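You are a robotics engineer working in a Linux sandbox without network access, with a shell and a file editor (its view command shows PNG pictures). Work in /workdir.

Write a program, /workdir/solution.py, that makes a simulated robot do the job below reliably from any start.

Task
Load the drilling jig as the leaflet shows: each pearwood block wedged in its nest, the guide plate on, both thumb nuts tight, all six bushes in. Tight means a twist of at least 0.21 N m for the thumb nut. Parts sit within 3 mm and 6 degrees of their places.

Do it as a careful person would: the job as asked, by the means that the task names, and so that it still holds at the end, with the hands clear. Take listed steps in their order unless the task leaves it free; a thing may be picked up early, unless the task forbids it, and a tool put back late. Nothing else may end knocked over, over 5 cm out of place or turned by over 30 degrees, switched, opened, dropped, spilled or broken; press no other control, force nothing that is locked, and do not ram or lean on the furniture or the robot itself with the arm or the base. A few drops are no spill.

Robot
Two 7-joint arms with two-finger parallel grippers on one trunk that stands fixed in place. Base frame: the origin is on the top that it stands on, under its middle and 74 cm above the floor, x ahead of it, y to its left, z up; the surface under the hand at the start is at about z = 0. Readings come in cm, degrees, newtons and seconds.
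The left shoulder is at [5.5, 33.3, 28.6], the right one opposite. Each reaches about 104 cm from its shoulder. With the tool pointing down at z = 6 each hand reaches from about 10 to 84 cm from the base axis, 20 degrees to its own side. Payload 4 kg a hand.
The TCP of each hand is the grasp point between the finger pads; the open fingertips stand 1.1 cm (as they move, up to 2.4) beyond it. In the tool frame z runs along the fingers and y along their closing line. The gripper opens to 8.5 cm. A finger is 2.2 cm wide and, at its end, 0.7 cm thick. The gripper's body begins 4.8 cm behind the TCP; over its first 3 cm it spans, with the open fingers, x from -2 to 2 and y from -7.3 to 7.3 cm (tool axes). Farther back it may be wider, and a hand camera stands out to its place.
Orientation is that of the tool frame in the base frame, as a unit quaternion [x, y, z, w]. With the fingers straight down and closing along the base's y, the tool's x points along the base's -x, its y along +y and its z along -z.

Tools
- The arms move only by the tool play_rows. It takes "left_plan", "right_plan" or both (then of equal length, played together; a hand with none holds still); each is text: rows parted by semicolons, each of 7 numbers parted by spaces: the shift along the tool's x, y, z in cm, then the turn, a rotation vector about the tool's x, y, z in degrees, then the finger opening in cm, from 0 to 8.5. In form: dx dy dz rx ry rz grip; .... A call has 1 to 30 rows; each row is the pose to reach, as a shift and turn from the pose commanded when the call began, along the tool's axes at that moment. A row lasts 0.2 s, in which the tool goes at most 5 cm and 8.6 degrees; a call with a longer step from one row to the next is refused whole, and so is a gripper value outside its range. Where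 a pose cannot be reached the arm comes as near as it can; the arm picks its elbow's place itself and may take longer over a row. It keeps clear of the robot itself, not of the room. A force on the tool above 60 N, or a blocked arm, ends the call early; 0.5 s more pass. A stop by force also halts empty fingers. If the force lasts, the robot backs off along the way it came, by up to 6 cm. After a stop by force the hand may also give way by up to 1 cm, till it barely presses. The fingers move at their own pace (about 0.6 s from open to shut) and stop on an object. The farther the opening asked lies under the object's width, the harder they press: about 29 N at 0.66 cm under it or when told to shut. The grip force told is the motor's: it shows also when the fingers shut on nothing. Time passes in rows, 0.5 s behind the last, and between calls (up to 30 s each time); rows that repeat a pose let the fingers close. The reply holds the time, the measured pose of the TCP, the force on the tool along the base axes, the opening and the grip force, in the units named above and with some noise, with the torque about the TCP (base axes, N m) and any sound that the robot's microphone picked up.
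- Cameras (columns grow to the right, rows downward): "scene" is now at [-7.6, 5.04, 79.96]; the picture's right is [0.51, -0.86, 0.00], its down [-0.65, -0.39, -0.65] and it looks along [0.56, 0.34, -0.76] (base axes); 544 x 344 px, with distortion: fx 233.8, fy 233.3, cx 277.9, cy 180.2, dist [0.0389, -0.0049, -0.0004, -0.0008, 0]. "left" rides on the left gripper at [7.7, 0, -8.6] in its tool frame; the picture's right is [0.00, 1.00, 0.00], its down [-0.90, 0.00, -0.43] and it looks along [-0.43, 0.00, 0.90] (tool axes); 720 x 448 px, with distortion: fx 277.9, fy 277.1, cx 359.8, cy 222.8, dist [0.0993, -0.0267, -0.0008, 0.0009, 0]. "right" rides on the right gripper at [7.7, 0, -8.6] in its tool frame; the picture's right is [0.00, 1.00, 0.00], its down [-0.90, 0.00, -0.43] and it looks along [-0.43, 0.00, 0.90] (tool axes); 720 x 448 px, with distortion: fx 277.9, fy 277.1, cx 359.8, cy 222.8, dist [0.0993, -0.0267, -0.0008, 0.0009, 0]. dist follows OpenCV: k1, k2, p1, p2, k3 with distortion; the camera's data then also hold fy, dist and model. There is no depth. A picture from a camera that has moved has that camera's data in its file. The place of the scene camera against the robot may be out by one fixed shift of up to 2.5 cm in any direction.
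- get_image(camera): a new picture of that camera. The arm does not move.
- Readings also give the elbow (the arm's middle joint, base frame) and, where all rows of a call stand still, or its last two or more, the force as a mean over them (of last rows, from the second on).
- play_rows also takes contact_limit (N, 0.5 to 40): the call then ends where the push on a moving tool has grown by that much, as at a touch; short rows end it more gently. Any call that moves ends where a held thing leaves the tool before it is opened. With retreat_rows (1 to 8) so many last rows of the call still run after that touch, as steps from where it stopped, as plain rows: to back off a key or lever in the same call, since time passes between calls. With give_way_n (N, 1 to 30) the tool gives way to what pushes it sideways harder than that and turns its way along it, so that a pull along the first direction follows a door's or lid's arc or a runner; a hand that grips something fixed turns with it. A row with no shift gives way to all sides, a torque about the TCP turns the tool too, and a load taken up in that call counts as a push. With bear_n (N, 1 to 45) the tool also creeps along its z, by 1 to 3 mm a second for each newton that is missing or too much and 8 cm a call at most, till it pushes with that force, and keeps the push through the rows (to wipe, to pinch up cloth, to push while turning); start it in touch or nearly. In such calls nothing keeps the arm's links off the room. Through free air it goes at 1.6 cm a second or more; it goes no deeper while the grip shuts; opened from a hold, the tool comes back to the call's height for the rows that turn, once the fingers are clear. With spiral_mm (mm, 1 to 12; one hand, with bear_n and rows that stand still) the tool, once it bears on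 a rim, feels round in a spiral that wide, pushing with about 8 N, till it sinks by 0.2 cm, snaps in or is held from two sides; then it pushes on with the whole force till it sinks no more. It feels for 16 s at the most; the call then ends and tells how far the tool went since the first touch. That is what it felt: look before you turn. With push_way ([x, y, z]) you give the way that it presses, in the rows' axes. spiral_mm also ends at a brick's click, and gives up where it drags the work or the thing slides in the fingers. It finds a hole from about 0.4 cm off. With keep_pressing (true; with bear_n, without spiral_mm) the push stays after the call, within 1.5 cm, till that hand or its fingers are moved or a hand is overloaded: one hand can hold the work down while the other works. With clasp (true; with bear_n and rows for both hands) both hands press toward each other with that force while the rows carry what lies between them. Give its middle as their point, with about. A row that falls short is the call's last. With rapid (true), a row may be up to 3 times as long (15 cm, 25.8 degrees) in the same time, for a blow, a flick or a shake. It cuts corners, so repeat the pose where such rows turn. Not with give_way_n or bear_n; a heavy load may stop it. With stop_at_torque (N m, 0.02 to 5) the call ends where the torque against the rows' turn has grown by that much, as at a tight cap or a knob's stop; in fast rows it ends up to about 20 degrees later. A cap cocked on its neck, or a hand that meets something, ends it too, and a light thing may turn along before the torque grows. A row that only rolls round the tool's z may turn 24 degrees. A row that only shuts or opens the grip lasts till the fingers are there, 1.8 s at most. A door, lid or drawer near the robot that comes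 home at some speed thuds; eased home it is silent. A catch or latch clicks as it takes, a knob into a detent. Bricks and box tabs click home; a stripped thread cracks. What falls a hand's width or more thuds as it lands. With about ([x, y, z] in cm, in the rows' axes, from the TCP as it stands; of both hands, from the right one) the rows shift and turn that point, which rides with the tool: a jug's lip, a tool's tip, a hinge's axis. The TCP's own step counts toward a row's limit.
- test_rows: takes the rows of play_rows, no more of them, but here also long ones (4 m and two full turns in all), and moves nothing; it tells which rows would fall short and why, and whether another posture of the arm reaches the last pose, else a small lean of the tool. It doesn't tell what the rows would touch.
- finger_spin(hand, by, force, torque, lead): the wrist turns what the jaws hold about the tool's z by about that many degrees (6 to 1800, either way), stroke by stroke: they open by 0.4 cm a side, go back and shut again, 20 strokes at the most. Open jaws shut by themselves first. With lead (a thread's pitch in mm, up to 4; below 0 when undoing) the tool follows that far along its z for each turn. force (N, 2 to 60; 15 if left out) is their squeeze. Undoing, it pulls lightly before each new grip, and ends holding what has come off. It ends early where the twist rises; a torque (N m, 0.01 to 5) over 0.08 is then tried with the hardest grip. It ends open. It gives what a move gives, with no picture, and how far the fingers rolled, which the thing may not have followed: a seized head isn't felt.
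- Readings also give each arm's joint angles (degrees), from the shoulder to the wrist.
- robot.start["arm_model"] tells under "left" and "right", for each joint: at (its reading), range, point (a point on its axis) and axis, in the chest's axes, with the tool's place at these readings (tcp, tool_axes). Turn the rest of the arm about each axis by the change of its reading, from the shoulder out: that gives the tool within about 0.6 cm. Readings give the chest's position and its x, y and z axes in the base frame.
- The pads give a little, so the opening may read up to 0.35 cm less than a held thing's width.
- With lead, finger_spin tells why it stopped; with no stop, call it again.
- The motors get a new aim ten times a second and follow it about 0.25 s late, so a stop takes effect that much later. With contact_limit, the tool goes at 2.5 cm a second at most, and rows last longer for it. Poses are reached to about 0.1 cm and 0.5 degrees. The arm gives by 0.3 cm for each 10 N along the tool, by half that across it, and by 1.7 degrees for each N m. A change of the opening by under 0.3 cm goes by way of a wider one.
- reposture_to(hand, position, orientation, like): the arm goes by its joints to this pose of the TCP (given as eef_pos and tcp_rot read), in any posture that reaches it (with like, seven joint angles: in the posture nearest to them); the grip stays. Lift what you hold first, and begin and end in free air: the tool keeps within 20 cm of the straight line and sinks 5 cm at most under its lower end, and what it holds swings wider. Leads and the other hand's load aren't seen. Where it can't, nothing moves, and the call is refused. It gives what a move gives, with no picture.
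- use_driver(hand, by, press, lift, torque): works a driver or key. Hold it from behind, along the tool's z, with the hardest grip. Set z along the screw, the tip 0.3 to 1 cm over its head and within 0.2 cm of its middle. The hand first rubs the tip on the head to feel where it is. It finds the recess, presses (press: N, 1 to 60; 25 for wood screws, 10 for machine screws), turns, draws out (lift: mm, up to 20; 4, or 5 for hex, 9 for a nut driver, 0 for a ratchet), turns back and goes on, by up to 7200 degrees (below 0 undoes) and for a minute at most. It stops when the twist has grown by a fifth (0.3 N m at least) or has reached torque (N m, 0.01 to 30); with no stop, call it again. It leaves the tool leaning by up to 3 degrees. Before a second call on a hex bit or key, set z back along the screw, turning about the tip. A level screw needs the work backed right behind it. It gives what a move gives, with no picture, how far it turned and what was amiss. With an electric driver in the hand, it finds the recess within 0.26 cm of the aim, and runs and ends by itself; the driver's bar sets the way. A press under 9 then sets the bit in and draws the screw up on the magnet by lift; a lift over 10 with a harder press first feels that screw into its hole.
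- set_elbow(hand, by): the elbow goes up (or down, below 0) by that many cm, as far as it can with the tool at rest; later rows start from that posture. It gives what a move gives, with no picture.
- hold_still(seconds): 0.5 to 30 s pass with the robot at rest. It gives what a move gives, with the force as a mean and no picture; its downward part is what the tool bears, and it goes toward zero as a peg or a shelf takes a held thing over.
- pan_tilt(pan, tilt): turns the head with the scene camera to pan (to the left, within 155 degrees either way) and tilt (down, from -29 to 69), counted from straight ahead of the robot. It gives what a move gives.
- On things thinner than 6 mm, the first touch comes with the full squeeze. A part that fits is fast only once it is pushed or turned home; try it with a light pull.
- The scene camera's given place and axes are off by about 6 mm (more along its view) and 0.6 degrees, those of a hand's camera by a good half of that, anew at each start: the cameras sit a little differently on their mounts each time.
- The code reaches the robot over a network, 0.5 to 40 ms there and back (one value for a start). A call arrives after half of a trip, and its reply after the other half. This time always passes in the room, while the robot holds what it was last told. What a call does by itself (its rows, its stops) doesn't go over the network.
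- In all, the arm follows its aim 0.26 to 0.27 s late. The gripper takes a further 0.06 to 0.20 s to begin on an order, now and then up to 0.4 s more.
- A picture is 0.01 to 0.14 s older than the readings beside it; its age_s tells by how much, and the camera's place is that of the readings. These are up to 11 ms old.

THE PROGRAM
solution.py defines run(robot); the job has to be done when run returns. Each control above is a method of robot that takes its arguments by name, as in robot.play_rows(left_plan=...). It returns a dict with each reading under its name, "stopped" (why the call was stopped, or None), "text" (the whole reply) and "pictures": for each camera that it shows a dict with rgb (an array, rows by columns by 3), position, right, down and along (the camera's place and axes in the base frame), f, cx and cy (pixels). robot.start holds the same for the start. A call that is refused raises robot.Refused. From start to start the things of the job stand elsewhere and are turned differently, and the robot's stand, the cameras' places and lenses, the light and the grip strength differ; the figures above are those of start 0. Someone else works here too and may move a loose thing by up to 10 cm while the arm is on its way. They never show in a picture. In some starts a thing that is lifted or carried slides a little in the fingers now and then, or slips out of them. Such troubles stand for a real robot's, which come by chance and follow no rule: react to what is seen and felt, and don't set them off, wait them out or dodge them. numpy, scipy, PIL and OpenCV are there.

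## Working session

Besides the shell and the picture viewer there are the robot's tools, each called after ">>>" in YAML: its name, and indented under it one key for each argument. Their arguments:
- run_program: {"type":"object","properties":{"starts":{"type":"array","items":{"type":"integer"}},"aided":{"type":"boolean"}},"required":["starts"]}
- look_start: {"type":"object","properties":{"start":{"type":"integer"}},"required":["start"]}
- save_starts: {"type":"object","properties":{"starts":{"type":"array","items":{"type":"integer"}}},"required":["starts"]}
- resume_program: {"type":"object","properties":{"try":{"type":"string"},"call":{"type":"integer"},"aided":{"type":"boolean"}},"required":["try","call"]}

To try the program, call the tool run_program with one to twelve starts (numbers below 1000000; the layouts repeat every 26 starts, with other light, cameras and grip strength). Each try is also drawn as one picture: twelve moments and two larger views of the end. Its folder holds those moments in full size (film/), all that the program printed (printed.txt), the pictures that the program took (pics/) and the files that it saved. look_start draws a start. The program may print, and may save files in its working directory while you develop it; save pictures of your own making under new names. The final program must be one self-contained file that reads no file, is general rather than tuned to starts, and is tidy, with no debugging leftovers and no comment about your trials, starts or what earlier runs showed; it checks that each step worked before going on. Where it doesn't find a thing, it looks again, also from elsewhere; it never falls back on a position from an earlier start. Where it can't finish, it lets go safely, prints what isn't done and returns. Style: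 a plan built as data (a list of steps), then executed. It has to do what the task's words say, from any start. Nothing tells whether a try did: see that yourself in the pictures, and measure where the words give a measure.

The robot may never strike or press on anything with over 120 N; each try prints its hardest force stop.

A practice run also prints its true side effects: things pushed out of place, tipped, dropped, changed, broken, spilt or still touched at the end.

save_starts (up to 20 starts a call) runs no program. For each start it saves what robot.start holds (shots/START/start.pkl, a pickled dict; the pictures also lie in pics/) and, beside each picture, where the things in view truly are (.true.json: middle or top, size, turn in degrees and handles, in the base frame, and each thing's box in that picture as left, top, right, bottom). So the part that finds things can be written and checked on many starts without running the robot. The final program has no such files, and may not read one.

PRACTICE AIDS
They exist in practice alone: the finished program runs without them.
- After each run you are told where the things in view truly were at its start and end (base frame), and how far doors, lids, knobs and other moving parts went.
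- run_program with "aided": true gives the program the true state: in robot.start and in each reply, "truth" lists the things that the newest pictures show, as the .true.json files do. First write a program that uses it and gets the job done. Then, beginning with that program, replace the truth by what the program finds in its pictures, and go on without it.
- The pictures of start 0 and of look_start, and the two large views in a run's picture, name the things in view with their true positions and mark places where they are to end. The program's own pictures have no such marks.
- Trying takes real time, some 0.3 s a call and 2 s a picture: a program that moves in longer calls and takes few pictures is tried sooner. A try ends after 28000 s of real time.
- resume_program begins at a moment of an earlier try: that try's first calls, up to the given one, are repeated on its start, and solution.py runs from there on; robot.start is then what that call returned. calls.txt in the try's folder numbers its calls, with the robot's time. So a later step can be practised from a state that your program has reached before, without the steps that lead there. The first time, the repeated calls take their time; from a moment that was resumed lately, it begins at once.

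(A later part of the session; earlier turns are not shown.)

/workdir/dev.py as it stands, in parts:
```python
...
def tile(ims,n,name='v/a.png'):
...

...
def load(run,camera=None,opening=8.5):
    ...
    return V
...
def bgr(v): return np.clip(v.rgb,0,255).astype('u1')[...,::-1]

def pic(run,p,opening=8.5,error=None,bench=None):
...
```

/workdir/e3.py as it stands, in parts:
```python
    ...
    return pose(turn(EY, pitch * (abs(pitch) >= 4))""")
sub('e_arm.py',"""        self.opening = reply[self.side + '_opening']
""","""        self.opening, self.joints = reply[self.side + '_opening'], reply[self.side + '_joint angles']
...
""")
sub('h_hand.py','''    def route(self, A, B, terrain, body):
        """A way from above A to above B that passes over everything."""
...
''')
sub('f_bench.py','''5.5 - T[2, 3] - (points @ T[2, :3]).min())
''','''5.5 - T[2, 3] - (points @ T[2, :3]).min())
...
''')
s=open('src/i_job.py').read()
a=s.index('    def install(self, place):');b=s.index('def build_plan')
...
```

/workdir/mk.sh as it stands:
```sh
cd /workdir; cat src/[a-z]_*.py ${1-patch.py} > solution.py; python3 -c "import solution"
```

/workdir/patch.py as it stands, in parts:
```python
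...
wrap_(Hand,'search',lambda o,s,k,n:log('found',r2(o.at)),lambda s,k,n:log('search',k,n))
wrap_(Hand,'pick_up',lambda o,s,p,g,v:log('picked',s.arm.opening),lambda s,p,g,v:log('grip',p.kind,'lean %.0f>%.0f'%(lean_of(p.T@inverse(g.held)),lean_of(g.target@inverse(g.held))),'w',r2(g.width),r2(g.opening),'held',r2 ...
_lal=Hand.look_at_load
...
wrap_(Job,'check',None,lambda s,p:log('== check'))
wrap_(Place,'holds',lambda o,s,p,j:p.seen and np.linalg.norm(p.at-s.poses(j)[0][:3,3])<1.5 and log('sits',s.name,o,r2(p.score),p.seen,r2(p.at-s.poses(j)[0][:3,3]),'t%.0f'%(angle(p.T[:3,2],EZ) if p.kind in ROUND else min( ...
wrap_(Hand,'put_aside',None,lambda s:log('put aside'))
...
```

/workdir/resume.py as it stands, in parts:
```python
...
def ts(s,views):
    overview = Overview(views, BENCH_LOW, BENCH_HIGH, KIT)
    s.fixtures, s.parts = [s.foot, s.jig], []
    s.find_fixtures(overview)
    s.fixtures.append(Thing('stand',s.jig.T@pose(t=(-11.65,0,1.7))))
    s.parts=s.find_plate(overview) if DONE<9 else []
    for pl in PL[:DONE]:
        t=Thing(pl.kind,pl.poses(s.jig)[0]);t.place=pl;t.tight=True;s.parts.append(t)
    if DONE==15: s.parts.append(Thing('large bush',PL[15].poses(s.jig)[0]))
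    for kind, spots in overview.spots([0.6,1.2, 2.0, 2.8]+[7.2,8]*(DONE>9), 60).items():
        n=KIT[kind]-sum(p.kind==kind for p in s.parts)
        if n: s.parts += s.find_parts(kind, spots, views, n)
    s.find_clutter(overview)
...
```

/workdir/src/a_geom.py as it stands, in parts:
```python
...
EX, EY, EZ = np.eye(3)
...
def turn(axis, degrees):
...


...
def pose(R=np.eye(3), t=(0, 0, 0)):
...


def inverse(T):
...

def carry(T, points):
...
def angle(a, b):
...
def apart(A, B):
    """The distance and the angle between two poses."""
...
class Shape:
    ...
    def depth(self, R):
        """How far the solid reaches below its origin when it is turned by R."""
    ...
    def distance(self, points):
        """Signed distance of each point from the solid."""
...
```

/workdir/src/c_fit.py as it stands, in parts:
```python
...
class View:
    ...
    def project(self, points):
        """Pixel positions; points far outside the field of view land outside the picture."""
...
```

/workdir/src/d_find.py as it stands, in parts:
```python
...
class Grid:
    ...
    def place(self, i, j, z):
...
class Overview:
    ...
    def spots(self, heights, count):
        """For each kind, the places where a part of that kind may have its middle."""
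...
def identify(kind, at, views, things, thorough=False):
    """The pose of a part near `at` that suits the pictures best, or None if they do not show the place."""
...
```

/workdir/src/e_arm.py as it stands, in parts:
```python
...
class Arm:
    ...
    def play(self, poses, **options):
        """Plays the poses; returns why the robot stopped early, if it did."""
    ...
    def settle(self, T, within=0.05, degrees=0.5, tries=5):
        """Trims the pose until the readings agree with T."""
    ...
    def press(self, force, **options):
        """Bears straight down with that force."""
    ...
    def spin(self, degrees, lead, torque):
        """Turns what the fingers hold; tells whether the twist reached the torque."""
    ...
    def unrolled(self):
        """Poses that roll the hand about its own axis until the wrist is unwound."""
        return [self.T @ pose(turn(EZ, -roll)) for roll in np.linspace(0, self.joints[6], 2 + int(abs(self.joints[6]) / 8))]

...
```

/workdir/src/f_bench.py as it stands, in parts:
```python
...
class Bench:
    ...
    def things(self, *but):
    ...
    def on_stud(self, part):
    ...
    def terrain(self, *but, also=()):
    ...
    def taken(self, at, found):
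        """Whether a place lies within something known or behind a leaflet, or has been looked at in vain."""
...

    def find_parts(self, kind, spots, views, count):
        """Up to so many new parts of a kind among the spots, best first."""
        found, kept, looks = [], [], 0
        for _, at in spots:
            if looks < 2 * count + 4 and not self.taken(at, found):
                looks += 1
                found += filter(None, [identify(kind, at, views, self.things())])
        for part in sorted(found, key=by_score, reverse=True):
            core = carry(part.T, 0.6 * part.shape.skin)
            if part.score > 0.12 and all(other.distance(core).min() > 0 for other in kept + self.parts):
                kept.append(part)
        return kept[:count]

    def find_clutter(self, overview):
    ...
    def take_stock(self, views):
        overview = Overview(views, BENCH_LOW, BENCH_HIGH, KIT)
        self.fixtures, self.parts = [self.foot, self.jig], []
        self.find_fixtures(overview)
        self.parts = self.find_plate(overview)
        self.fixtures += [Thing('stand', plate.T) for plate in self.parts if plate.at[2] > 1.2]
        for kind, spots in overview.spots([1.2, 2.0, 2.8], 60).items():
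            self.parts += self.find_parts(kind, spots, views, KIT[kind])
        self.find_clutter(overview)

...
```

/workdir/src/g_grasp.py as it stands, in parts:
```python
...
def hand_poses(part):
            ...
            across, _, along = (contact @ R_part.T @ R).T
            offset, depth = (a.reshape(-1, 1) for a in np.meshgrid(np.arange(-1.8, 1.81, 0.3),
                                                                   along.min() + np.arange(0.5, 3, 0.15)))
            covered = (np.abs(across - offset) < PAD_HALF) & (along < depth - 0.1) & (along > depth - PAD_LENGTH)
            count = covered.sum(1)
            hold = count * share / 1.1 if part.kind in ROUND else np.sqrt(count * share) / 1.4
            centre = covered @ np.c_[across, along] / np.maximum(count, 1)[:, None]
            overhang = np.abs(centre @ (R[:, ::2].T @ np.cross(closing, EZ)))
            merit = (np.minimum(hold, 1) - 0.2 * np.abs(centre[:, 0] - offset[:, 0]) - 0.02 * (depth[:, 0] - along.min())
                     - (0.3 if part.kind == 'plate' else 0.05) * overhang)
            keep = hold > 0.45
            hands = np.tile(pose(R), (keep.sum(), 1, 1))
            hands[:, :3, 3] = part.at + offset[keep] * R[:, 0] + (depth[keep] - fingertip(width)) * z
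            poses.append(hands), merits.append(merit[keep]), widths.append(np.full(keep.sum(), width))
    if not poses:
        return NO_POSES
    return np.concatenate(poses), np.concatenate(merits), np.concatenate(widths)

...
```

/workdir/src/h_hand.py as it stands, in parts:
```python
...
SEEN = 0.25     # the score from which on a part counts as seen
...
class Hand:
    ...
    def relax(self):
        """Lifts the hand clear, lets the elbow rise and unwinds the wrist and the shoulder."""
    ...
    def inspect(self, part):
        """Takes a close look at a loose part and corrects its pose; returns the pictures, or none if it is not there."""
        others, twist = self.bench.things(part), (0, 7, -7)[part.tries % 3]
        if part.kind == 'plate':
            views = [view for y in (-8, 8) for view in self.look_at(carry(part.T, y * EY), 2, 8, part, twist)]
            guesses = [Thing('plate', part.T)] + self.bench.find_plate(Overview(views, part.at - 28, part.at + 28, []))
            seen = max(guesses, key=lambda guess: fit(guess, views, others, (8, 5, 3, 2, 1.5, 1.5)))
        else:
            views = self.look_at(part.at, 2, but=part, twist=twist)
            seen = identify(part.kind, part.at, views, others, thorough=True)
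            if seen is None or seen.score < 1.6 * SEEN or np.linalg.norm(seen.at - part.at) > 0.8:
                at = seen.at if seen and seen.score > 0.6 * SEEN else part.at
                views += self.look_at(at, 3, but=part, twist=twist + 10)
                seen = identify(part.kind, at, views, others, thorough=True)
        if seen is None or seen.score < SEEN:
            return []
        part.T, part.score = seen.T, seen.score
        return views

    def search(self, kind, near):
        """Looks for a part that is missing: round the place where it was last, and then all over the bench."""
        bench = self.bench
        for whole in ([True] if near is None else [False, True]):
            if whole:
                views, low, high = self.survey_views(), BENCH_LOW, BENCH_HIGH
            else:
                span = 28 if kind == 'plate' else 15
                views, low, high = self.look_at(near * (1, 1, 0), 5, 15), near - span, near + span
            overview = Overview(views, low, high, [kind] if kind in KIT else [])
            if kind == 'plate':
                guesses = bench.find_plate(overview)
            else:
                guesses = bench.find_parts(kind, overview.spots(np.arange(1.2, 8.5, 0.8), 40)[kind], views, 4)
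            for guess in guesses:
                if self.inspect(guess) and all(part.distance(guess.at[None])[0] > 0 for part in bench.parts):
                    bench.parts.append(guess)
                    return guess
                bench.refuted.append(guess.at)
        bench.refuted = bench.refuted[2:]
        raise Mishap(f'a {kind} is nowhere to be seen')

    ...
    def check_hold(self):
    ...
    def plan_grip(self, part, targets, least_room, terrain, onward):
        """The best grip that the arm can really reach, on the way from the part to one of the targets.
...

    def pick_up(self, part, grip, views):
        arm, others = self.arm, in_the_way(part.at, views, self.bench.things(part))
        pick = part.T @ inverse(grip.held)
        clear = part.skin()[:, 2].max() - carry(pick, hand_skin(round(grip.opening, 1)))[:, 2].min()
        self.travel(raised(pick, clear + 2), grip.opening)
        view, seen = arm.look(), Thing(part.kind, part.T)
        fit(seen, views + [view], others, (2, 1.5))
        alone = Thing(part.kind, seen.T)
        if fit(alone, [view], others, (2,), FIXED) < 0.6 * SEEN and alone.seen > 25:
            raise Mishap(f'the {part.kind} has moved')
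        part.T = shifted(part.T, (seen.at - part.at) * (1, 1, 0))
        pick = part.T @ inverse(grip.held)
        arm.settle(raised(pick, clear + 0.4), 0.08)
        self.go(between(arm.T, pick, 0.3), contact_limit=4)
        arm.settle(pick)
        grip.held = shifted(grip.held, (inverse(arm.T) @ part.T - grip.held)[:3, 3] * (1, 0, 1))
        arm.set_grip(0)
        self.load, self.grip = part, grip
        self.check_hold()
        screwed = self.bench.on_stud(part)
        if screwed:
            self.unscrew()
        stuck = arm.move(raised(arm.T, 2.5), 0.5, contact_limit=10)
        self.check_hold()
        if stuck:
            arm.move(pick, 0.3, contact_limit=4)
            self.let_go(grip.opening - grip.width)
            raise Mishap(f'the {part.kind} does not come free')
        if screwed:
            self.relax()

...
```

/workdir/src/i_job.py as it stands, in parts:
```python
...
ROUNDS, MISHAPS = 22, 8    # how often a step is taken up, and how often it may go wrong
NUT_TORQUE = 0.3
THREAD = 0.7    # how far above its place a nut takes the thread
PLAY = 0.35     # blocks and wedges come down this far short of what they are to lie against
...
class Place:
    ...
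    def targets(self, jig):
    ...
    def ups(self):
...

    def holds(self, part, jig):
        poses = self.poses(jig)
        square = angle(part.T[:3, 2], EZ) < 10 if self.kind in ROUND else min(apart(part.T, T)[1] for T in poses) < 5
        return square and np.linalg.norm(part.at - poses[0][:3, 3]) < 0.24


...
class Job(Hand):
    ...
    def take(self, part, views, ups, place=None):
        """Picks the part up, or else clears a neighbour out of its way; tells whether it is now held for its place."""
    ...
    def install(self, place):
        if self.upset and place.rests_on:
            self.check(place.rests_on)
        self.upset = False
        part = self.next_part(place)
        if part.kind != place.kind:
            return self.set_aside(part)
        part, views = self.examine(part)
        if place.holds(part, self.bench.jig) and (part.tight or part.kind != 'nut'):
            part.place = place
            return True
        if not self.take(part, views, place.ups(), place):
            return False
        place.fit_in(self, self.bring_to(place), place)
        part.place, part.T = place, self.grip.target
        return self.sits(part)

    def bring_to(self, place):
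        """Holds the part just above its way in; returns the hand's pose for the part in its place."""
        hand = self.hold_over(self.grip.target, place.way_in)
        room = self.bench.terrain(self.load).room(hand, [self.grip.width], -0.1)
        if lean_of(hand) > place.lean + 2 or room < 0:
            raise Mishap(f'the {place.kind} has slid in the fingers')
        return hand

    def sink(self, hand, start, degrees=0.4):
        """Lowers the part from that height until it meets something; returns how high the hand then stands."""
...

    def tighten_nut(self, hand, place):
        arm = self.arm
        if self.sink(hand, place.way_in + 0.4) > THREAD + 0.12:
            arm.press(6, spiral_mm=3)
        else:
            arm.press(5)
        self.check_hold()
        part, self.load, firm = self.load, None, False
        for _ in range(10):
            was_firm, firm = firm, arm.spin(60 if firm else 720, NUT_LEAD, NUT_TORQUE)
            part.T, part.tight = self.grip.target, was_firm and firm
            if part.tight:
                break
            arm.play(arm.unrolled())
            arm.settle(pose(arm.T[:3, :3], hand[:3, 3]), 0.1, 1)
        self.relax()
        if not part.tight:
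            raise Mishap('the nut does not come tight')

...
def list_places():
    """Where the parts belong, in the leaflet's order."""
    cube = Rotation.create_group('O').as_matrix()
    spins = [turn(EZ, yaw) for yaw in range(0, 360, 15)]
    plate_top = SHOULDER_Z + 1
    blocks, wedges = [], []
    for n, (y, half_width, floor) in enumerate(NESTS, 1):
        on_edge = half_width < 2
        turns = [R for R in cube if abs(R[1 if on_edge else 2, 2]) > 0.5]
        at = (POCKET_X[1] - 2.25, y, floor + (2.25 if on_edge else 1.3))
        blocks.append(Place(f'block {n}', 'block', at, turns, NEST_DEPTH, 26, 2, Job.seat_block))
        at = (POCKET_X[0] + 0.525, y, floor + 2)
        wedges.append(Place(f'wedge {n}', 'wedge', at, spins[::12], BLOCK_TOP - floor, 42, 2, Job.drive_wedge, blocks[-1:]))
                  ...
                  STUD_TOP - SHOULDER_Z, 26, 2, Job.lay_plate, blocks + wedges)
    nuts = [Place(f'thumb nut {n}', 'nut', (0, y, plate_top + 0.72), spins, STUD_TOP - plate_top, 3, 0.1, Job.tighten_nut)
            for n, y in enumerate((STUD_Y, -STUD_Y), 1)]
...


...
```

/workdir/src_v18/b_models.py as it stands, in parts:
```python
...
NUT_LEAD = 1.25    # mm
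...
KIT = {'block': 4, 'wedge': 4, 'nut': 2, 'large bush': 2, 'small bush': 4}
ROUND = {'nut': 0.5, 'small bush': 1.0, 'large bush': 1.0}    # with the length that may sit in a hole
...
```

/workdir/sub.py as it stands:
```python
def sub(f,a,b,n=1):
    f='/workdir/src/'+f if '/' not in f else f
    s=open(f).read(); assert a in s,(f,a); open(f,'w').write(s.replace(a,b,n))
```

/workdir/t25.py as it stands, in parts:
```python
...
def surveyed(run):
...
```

```bash
cd /workdir && cat runs/02[2-6]*/log.txt | grep -E 'inspect (small bush|large bush|nut|wedge|block) [25]' | python3 -c "
import sys,re,collections,numpy as np
D=collections.defaultdict(list)
for l in sys.stdin:
    m=re.search(r'inspect (.*?) (\d) \[(.*?)\] ([\d.]+)',l);D[m[1]].append((float(m[4]),eval(m[3])))
for k,v in D.items():
    v.sort();print(k,len(v),np.percentile([a for a,_ in v],[5,25,50,95]).round(2),v[:12])
"
```

```text
block 95 [0.27 0.44 0.51 0.63] [(0.26, (10.64, 61.77, 2.25)), (0.26, (10.64, 62.52, 2.07)), (0.27, (10.83, 74.63, 1.44)), (0.27, (21.76, 69.15, 1.1)), (0.27, (29.93, 72.59, 2.06)), (0.27, (32.87, 48.87, 5.3)), (0.27, (34.44, 49.94, 5.2)), (0.28, (34.22, 49.11, 4.7)), (0.29, (10.63, 61.78, 2.07)), (0.29, (37.6, 75.11, 1.38)), (0.3, (10.63, 61.79, 2.09)), (0.33, (33.01, 49.26, 4.92))]
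wedge 70 [0.42 0.46 0.49 0.56] [(0.38, (30.21, 54.47, 3.66)), (0.41, (42.9, 80.76, 2.0)), (0.42, (10.91, 69.85, 2.0)), (0.42, (24.49, 96.1, 2.0)), (0.42, (28.5, 67.06, 1.2)), (0.42, (43.84, 81.36, 2.0)), (0.42, (50.2, 86.37, 2.0)), (0.43, (23.52, 68.1, 2.0)), (0.43, (33.36, 58.13, 2.8)), (0.43, (34.73, 69.34, 2.0)), (0.43, (42.12, 92.12, 2.0)), (0.44, (6.7, 47.8, 2.0))]
nut 54 [0.45 0.49 0.52 0.59] [(0.42, (20.44, 71.54, 0.75)), (0.43, (31.71, 18.58, 2.28)), (0.43, (36.45, 27.07, 2.86)), (0.46, (29.76, 20.09, 2.55)), (0.46, (36.71, 18.58, 3.0)), (0.47, (24.96, 70.45, 0.75)), (0.48, (26.15, 29.02, 2.55)), (0.48, (27.36, 19.46, 2.55)), (0.48, (28.22, 23.23, 2.55)), (0.48, (33.67, 32.01, 7.8)), (0.48, (36.74, 23.56, 3.0)), (0.49, (24.27, 21.63, 2.55))]
small bush 104 [0.29 0.4  0.43 0.5 ] [(0.25, (34.82, -18.57, 1.36)), (0.26, (34.47, -5.05, 1.3)), (0.26, (34.81, -18.51, 1.18)), (0.27, (34.43, -4.55, 1.29)), (0.29, (26.95, 67.82, 0.8)), (0.29, (34.99, -18.11, 1.04)), (0.29, (40.91, 41.64, 0.92)), (0.31, (26.7, 67.75, 0.8)), (0.32, (12.43, 74.47, 0.79)), (0.32, (12.45, 74.47, 0.79)), (0.32, (40.96, 41.47, 0.8)), (0.33, (6.7, 17.18, 1.1))]
large bush 62 [0.34 0.4  0.43 0.5 ] [(0.3, (42.99, 36.64, 1.1)), (0.32, (30.14, 32.53, 1.9)), (0.34, (10.22, 41.36, 1.1)), (0.34, (32.91, 11.84, 1.41)), (0.35, (32.91, 11.83, 1.4)), (0.35, (32.99, 11.92, 1.55)), (0.36, (11.43, 25.35, 1.1)), (0.36, (32.97, 11.94, 1.54)), (0.37, (32.9, 11.83, 1.4)), (0.37, (32.91, 11.84, 1.44)), (0.37, (44.07, 28.73, 1.1)), (0.38, (32.86, 11.8, 1.39))]
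```

```bash
cd /workdir && ls shots | head -40 | tr '\n' ' '; ls shots/1 shots/1/pics; python3 - <<'E'
import glob,json,numpy as np
K={'pearwood block','locking wedge','small drill bush','large drill bush','thumb nut','guide plate'}
for d in sorted(glob.glob('shots/*'),key=lambda d:int(d.split('/')[1])):
    T=[]
    for f in glob.glob(d+'/**/*.true.json',recursive=True):
        j=json.load(open(f));T+=j if isinstance(j,list) else j.get('things',[])
    Y=[t['centre'][1] for t in T if t['name']=='guide plate']
    if not Y: continue
    k=[t['centre'][1]-Y[0] for t in T if t['name'] in K];o=sorted(set((round(t['centre'][1]-Y[0]),t['name']) for t in T if t['name'] not in K and t['centre'][1]-Y[0]<-25))
    print(d[6:],Y[0],round(min(k),1),round(max(k),1),o[-2:])
E
```

```text
0 1 10 11 12 13 14 15 16 17 18 19 2 20 21 22 23 24 25 26 27 3 4 5 6 7 8 9 shots/1:
pics
start.pkl

shots/1/pics:
000_left.json
000_left.png
000_left.true.json
000_right.json
000_right.png
000_right.true.json
000_scene.json
000_scene.png
000_scene.true.json
0 56.0 -31.2 42.8 []
1 46.0 -24.0 34.5 []
2 46.0 -22.5 53.0 []
3 46.0 -26.1 49.4 []
4 46.0 -26.4 51.9 []
5 46.0 -30.9 45.0 []
6 45.9 -22.7 50.1 []
7 46.0 -25.9 40.3 []
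8 46.0 -24.5 49.5 []
9 46.0 -28.7 46.1 []
10 46.0 -26.5 46.1 []
11 56.0 -33.7 37.5 []
12 46.0 -27.5 37.6 []
13 46.0 -27.7 46.5 []
14 46.0 -32.9 46.4 []
15 51.0 -33.2 47.6 []
16 56.0 -34.0 27.1 []
17 46.0 -22.7 27.4 []
18 46.2 -27.4 50.4 []
19 46.0 -32.1 43.3 []
20 51.0 -30.8 35.9 []
21 46.0 -26.7 37.9 []
22 46.0 -31.3 39.2 []
23 46.0 -29.1 47.9 []
24 46.0 -31.5 43.0 []
25 46.1 -37.1 41.3 []
26 56.0 -31.2 42.8 []
27 46.0 -24.0 34.5 []
```

```bash
cd /workdir && python3 - <<'E'
from dev import *
r='runs/026_start116'
ims=[]
for p,at in ((136,(34.99,-18.11,1.04)),(138,(34.99,-18.11,1.04)),(208,(34.43,-4.55,1.29)),(218,(34.43,-4.55,1.29))):
    v=pic(r,p);im=bgr(v).copy();cv2.circle(im,tuple(v.project(np.array(at)).astype(int).tolist()),28,(0,0,255),1);ims.append(im)
tile(ims,2)
E
```

```text
(no output)
```

View /workdir/v/a.png

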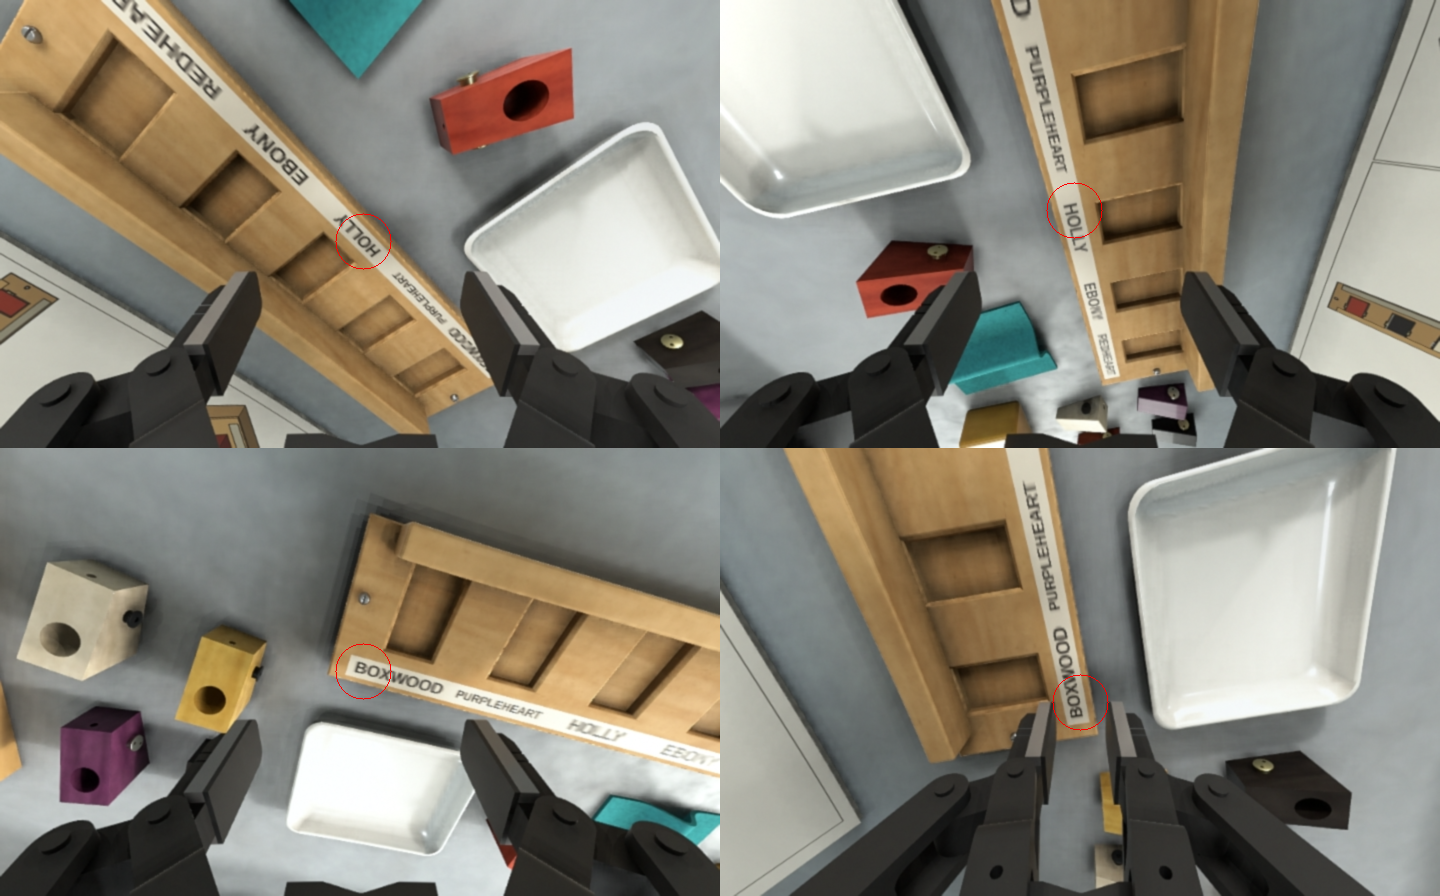

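```bash
cd /workdir && cp -r src src_v19 && cat > e1.py <<'E'
from sub import sub
# -- finding parts
sub('f_bench.py','''    def find_parts(self, kind, spots, views, count):
        """Up to so many new parts of a kind among the spots, best first."""
        found, kept, looks = [], [], 0
        for _, at in spots:
            if looks < 2 * count + 4 and not self.taken(at, found):
                looks += 1
                found += filter(None, [identify(kind, at, views, self.things())])
        for part in sorted(found, key=by_score, reverse=True):
            core = carry(part.T, 0.6 * part.shape.skin)
            if part.score > 0.12 and all(other.distance(core).min() > 0 for other in kept + self.parts):
                kept.append(part)
        return kept[:count]
''','''    def credit(self, part):
        """A part's score, taken lower amid the other arm's work, where parts seldom stray and much looks like them."""
        return part.score * (0.75 if part.at[1] < self.jig.at[1] - 42 else 1)

    def distinct(self, found):
        """The likely ones among the parts, best first, without those that overlap a better one."""
        kept = []
        for part in sorted(found, key=self.credit, reverse=True):
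            core = carry(part.T, 0.6 * part.shape.skin)
            if self.credit(part) > 0.12 and all(other.distance(core).min() > 0 for other in kept + self.parts):
                kept.append(part)
        return kept

    def find_parts(self, kind, spots, views, count):
        """New parts of a kind among the spots, best first; it goes on until so many of them show clearly."""
        found = []
        for _, at in spots:
            if len(found) > count + 3 and sum(self.credit(part) > 0.33 for part in self.distinct(found)) >= count:
                break
            if not self.taken(at, found):
                found += filter(None, [identify(kind, at, views, self.things())])
        return self.distinct(found)
''')
sub('f_bench.py','self.find_parts(kind, spots, views, KIT[kind])','self.find_parts(kind, spots, views, KIT[kind])[:KIT[kind]]')
sub('h_hand.py','''guesses = bench.find_parts(kind, overview.spots(np.arange(1.2, 8.5, 0.8), 40)[kind], views, 4)
            for guess in guesses:
                if self.inspect(guess) and all(part.distance(guess.at[None])[0] > 0 for part in bench.parts):
                    bench.parts.append(guess)
                    return guess
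                bench.refuted.append(guess.at)
''','''guesses = bench.find_parts(kind, overview.spots(np.arange(1.2, 8.5, 0.8), 50)[kind], views, 1)
            for guess in guesses[:4]:
                bench.refuted.append(guess.at)
                if self.inspect(guess) and all(part.distance(guess.at[None])[0] > 0 for part in bench.parts):
                    bench.refuted.pop()
                    bench.parts.append(guess)
                    return guess
''')
sub('h_hand.py','if seen is None or seen.score < SEEN:','if seen is None or self.bench.credit(seen) < SEEN:')
# -- grips
sub('g_grasp.py','''            merit = (np.minimum(hold, 1) - 0.2 * np.abs(centre[:, 0] - offset[:, 0]) - 0.02 * (depth[:, 0] - along.min())
                     - (0.3 if part.kind == 'plate' else 0.05) * overhang)''','''            aside = np.abs(centre[:, 0] - offset[:, 0])
            merit = (np.minimum(hold, 1) - 0.2 * aside - 0.35 * aside ** 2 * (part.kind in ROUND)
                     - 0.02 * (depth[:, 0] - along.min()) - (0.3 if part.kind == 'plate' else 0.05) * overhang)''')
# -- nuts
sub('h_hand.py','''    def pick_up(self, part, grip, views):
        arm, others''','''    def grasp(self, part, grip, views):
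        arm, others''')
sub('h_hand.py','''        self.load, self.grip = part, grip
        self.check_hold()
        screwed = self.bench.on_stud(part)
        if screwed:''','''        self.load, self.grip = part, grip
        self.check_hold()

    def pick_up(self, part, grip, views):
        self.grasp(part, grip, views)
        arm, pick, screwed = self.arm, self.arm.T, self.bench.on_stud(part)
        if screwed:''')
sub('e_arm.py','''        """Poses that roll the hand about its own axis until the wrist is unwound."""
        return [self.T @ pose(turn(EZ, -roll)) for roll in np.linspace(0, self.joints[6], 2 + int(abs(self.joints[6]) / 8))]''',
'''        """Poses that roll the hand about its own axis until the wrist is unwound; the elbow takes a share of the roll."""
        total = 1.2 * self.joints[6]
        return [self.T @ pose(turn(EZ, -roll)) for roll in np.linspace(0, total, 2 + int(abs(total) / 8))]''')
sub('i_job.py','''NUT_TORQUE = 0.3
''','''NUT_TORQUES = 5 * (0.3,) + 7 * (0.25,)    # for one spin after another: a weak grip slips before the higher one
''')
sub('i_job.py','''    def holds(self, part, jig):
        poses = self.poses(jig)
        square = angle(part.T[:3, 2], EZ) < 10 if self.kind in ROUND else min(apart(part.T, T)[1] for T in poses) < 5
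        return square and np.linalg.norm(part.at - poses[0][:3, 3]) < 0.24
''','''    def holds(self, part, jig, above=0):
        """Whether the part is in this place, or at most so far above it."""
        poses = self.poses(jig)
        square = angle(part.T[:3, 2], EZ) < 10 if self.kind in ROUND else min(apart(part.T, T)[1] for T in poses) < 5
        miss = part.at - poses[0][:3, 3]
        return square and np.linalg.norm(miss - np.clip(miss[2], 0, above) * EZ) < 0.24
''')
sub('i_job.py','''        if not self.take(part, views, place.ups(), place):
            return False
        place.fit_in(self, self.bring_to(place), place)
        part.place''','''        grip = self.grip_on_stud(part, place)
        if grip:
            self.grasp(part, grip, views)
            self.arm.press(5)
            self.run_down(grip.target @ inverse(grip.held))
        elif self.take(part, views, place.ups(), place):
            place.fit_in(self, self.bring_to(place), place)
        else:
            return False
        part.place''')
sub('i_job.py','''    def bring_to(self, place):''','''    def grip_on_stud(self, part, place):
        """For a nut that is square on its stud but not yet tight, the grip with which to go on turning it."""
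        if part.kind == 'nut' and not part.tight and place.holds(part, self.bench.jig, THREAD):
            return self.plan_grip(part, place.targets(self.bench.jig), 0, self.bench.terrain(part), [])
        return None

    def bring_to(self, place):''')
sub('i_job.py','''    def tighten_nut(self, hand, place):
        arm = self.arm
        if self.sink(hand, place.way_in + 0.4) > THREAD + 0.12:
            arm.press(6, spiral_mm=3)
        else:
            arm.press(5)
        self.check_hold()
        part, self.load, firm = self.load, None, False
        for _ in range(10):
            was_firm, firm = firm, arm.spin(60 if firm else 720, NUT_LEAD, NUT_TORQUE)
            part.T, part.tight = self.grip.target, was_firm and firm
            if part.tight:
                break
            arm.play(arm.unrolled())
            arm.settle(pose(arm.T[:3, :3], hand[:3, 3]), 0.1, 1)
        self.relax()
''','''    def screw_on(self, hand, place):
        if self.sink(hand, place.way_in + 0.4) > THREAD + 0.12:
            self.arm.press(6, spiral_mm=3)
        else:
            self.arm.press(5)
        self.run_down(hand)

    def run_down(self, hand):
        """Spins the nut until the twist has twice reached the torque, with the fingertips kept off the plate."""
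        self.check_hold()
        arm, part, self.load, firm = self.arm, self.load, None, 0
        for torque in NUT_TORQUES:
            firm += arm.spin(360 if firm else 720, NUT_LEAD, torque)
            part.T, part.tight = self.grip.target, firm == 2
            if part.tight:
                break
            arm.play(arm.unrolled())
            arm.settle(pose(arm.T[:3, :3], hand[:3, 3] + 0.15 * EZ), 0.1, 1)
        self.relax()
''')
sub('i_job.py','Job.tighten_nut','Job.screw_on')
E
PYTHONPATH=. python3 e1.py && sed -i 's/lambda o,s,p,j:p.seen and/lambda o,s,p,j,*a:p.seen and/' patch.py && sed -i "s/^wrap_(Hand,'pick_up',lambda o,s,p,g,v:log('picked',s.arm.opening)/wrap_(Hand,'pick_up',None)\nwrap_(Hand,'grasp',lambda o,s,p,g,v:log('picked',s.arm.opening,s.arm.reply['left_gripper_force'])/" patch.py && sed -i 's/s.find_parts(kind, spots, views, n)/s.find_parts(kind, spots, views, n)[:n]/' resume.py && sh mk.sh && grep -n "unrolled" src/*.py
```

```text
src/e_arm.py:162:    def unrolled(self):
src/h_hand.py:70:            arm.play(self.bench.terrain().above(arm.unrolled(), self.body(arm.opening)))
src/i_job.py:285:            arm.play(arm.unrolled())
```

```bash
cd /workdir && cat > e1.py <<'E'
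from sub import sub
sub('i_job.py','place.holds(part, self.bench.jig, THREAD):','place.holds(part, self.bench.jig, THREAD / 2):')
sub('i_job.py','For a nut that is square on its stud but not yet tight','For a nut that is well onto its thread but not yet tight')
E
PYTHONPATH=. python3 e1.py; sh mk.sh; cat > t39.py <<'E'
from t25 import *
import time
K={'pearwood block':'block','locking wedge':'wedge','small drill bush':'small bush','large drill bush':'large bush','thumb nut':'nut','guide plate':'plate'}
for r in sys.argv[1:]:
    run='runs/'+r;t0=time.process_time();b=surveyed(run);T=[]
    for f in glob.glob('shots/%d/pics/*.true.json'%(int(r.split('start')[1])%26)):
        j=json.load(open(f));T+=j if isinstance(j,list) else j.get('things',[])
    out=[]
    for p in b.parts:
        d=min([np.linalg.norm(p.at-t['centre']) for t in T if K.get(t['name'])==p.kind]+[99])
        if d>0.4 or p.score<0.36: out.append('%s %s %.2f d%.1f'%(p.kind,p.at.round(1),p.score,d))
    print(r,len(b.parts),'%.0fs'%(time.process_time()-t0),out,flush=True)
E
(OMP_NUM_THREADS=1 python3 t39.py 026_start116 026_start127 026_start104 026_start107 > /tmp/a.txt 2>&1 &) ; OMP_NUM_THREADS=1 python3 t39.py 026_start111 026_start118 026_start121 026_start128; sleep 20; cat /tmp/a.txt
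```

```text
026_start111 17 67s ['nut [37.1 21.8  2.8] 0.51 d7.5']
026_start118 17 76s ['nut [31.7 18.5  2.1] 0.28 d8.0', 'small bush [39.5 13.1  0.8] 0.35 d0.0']
026_start121 17 62s ['nut [36.6 18.5  3.1] 0.52 d5.0']
026_start128 17 74s ['nut [36.8 18.4  3. ] 0.46 d14.0']
026_start116 17 89s ['wedge [36.1 90.5  2. ] 0.53 d7.9', 'large bush [34.8 28.4  1.5] 0.32 d0.3']
026_start127 17 66s ['nut [37.4 21.6  2.6] 0.44 d12.0']
026_start104 17 93s ['wedge [25.8 71.6  0.8] 0.35 d0.4', 'wedge [25.8 66.1  1.4] 0.30 d0.1', 'nut [26.2 29.   2.5] 0.52 d5.2']
```

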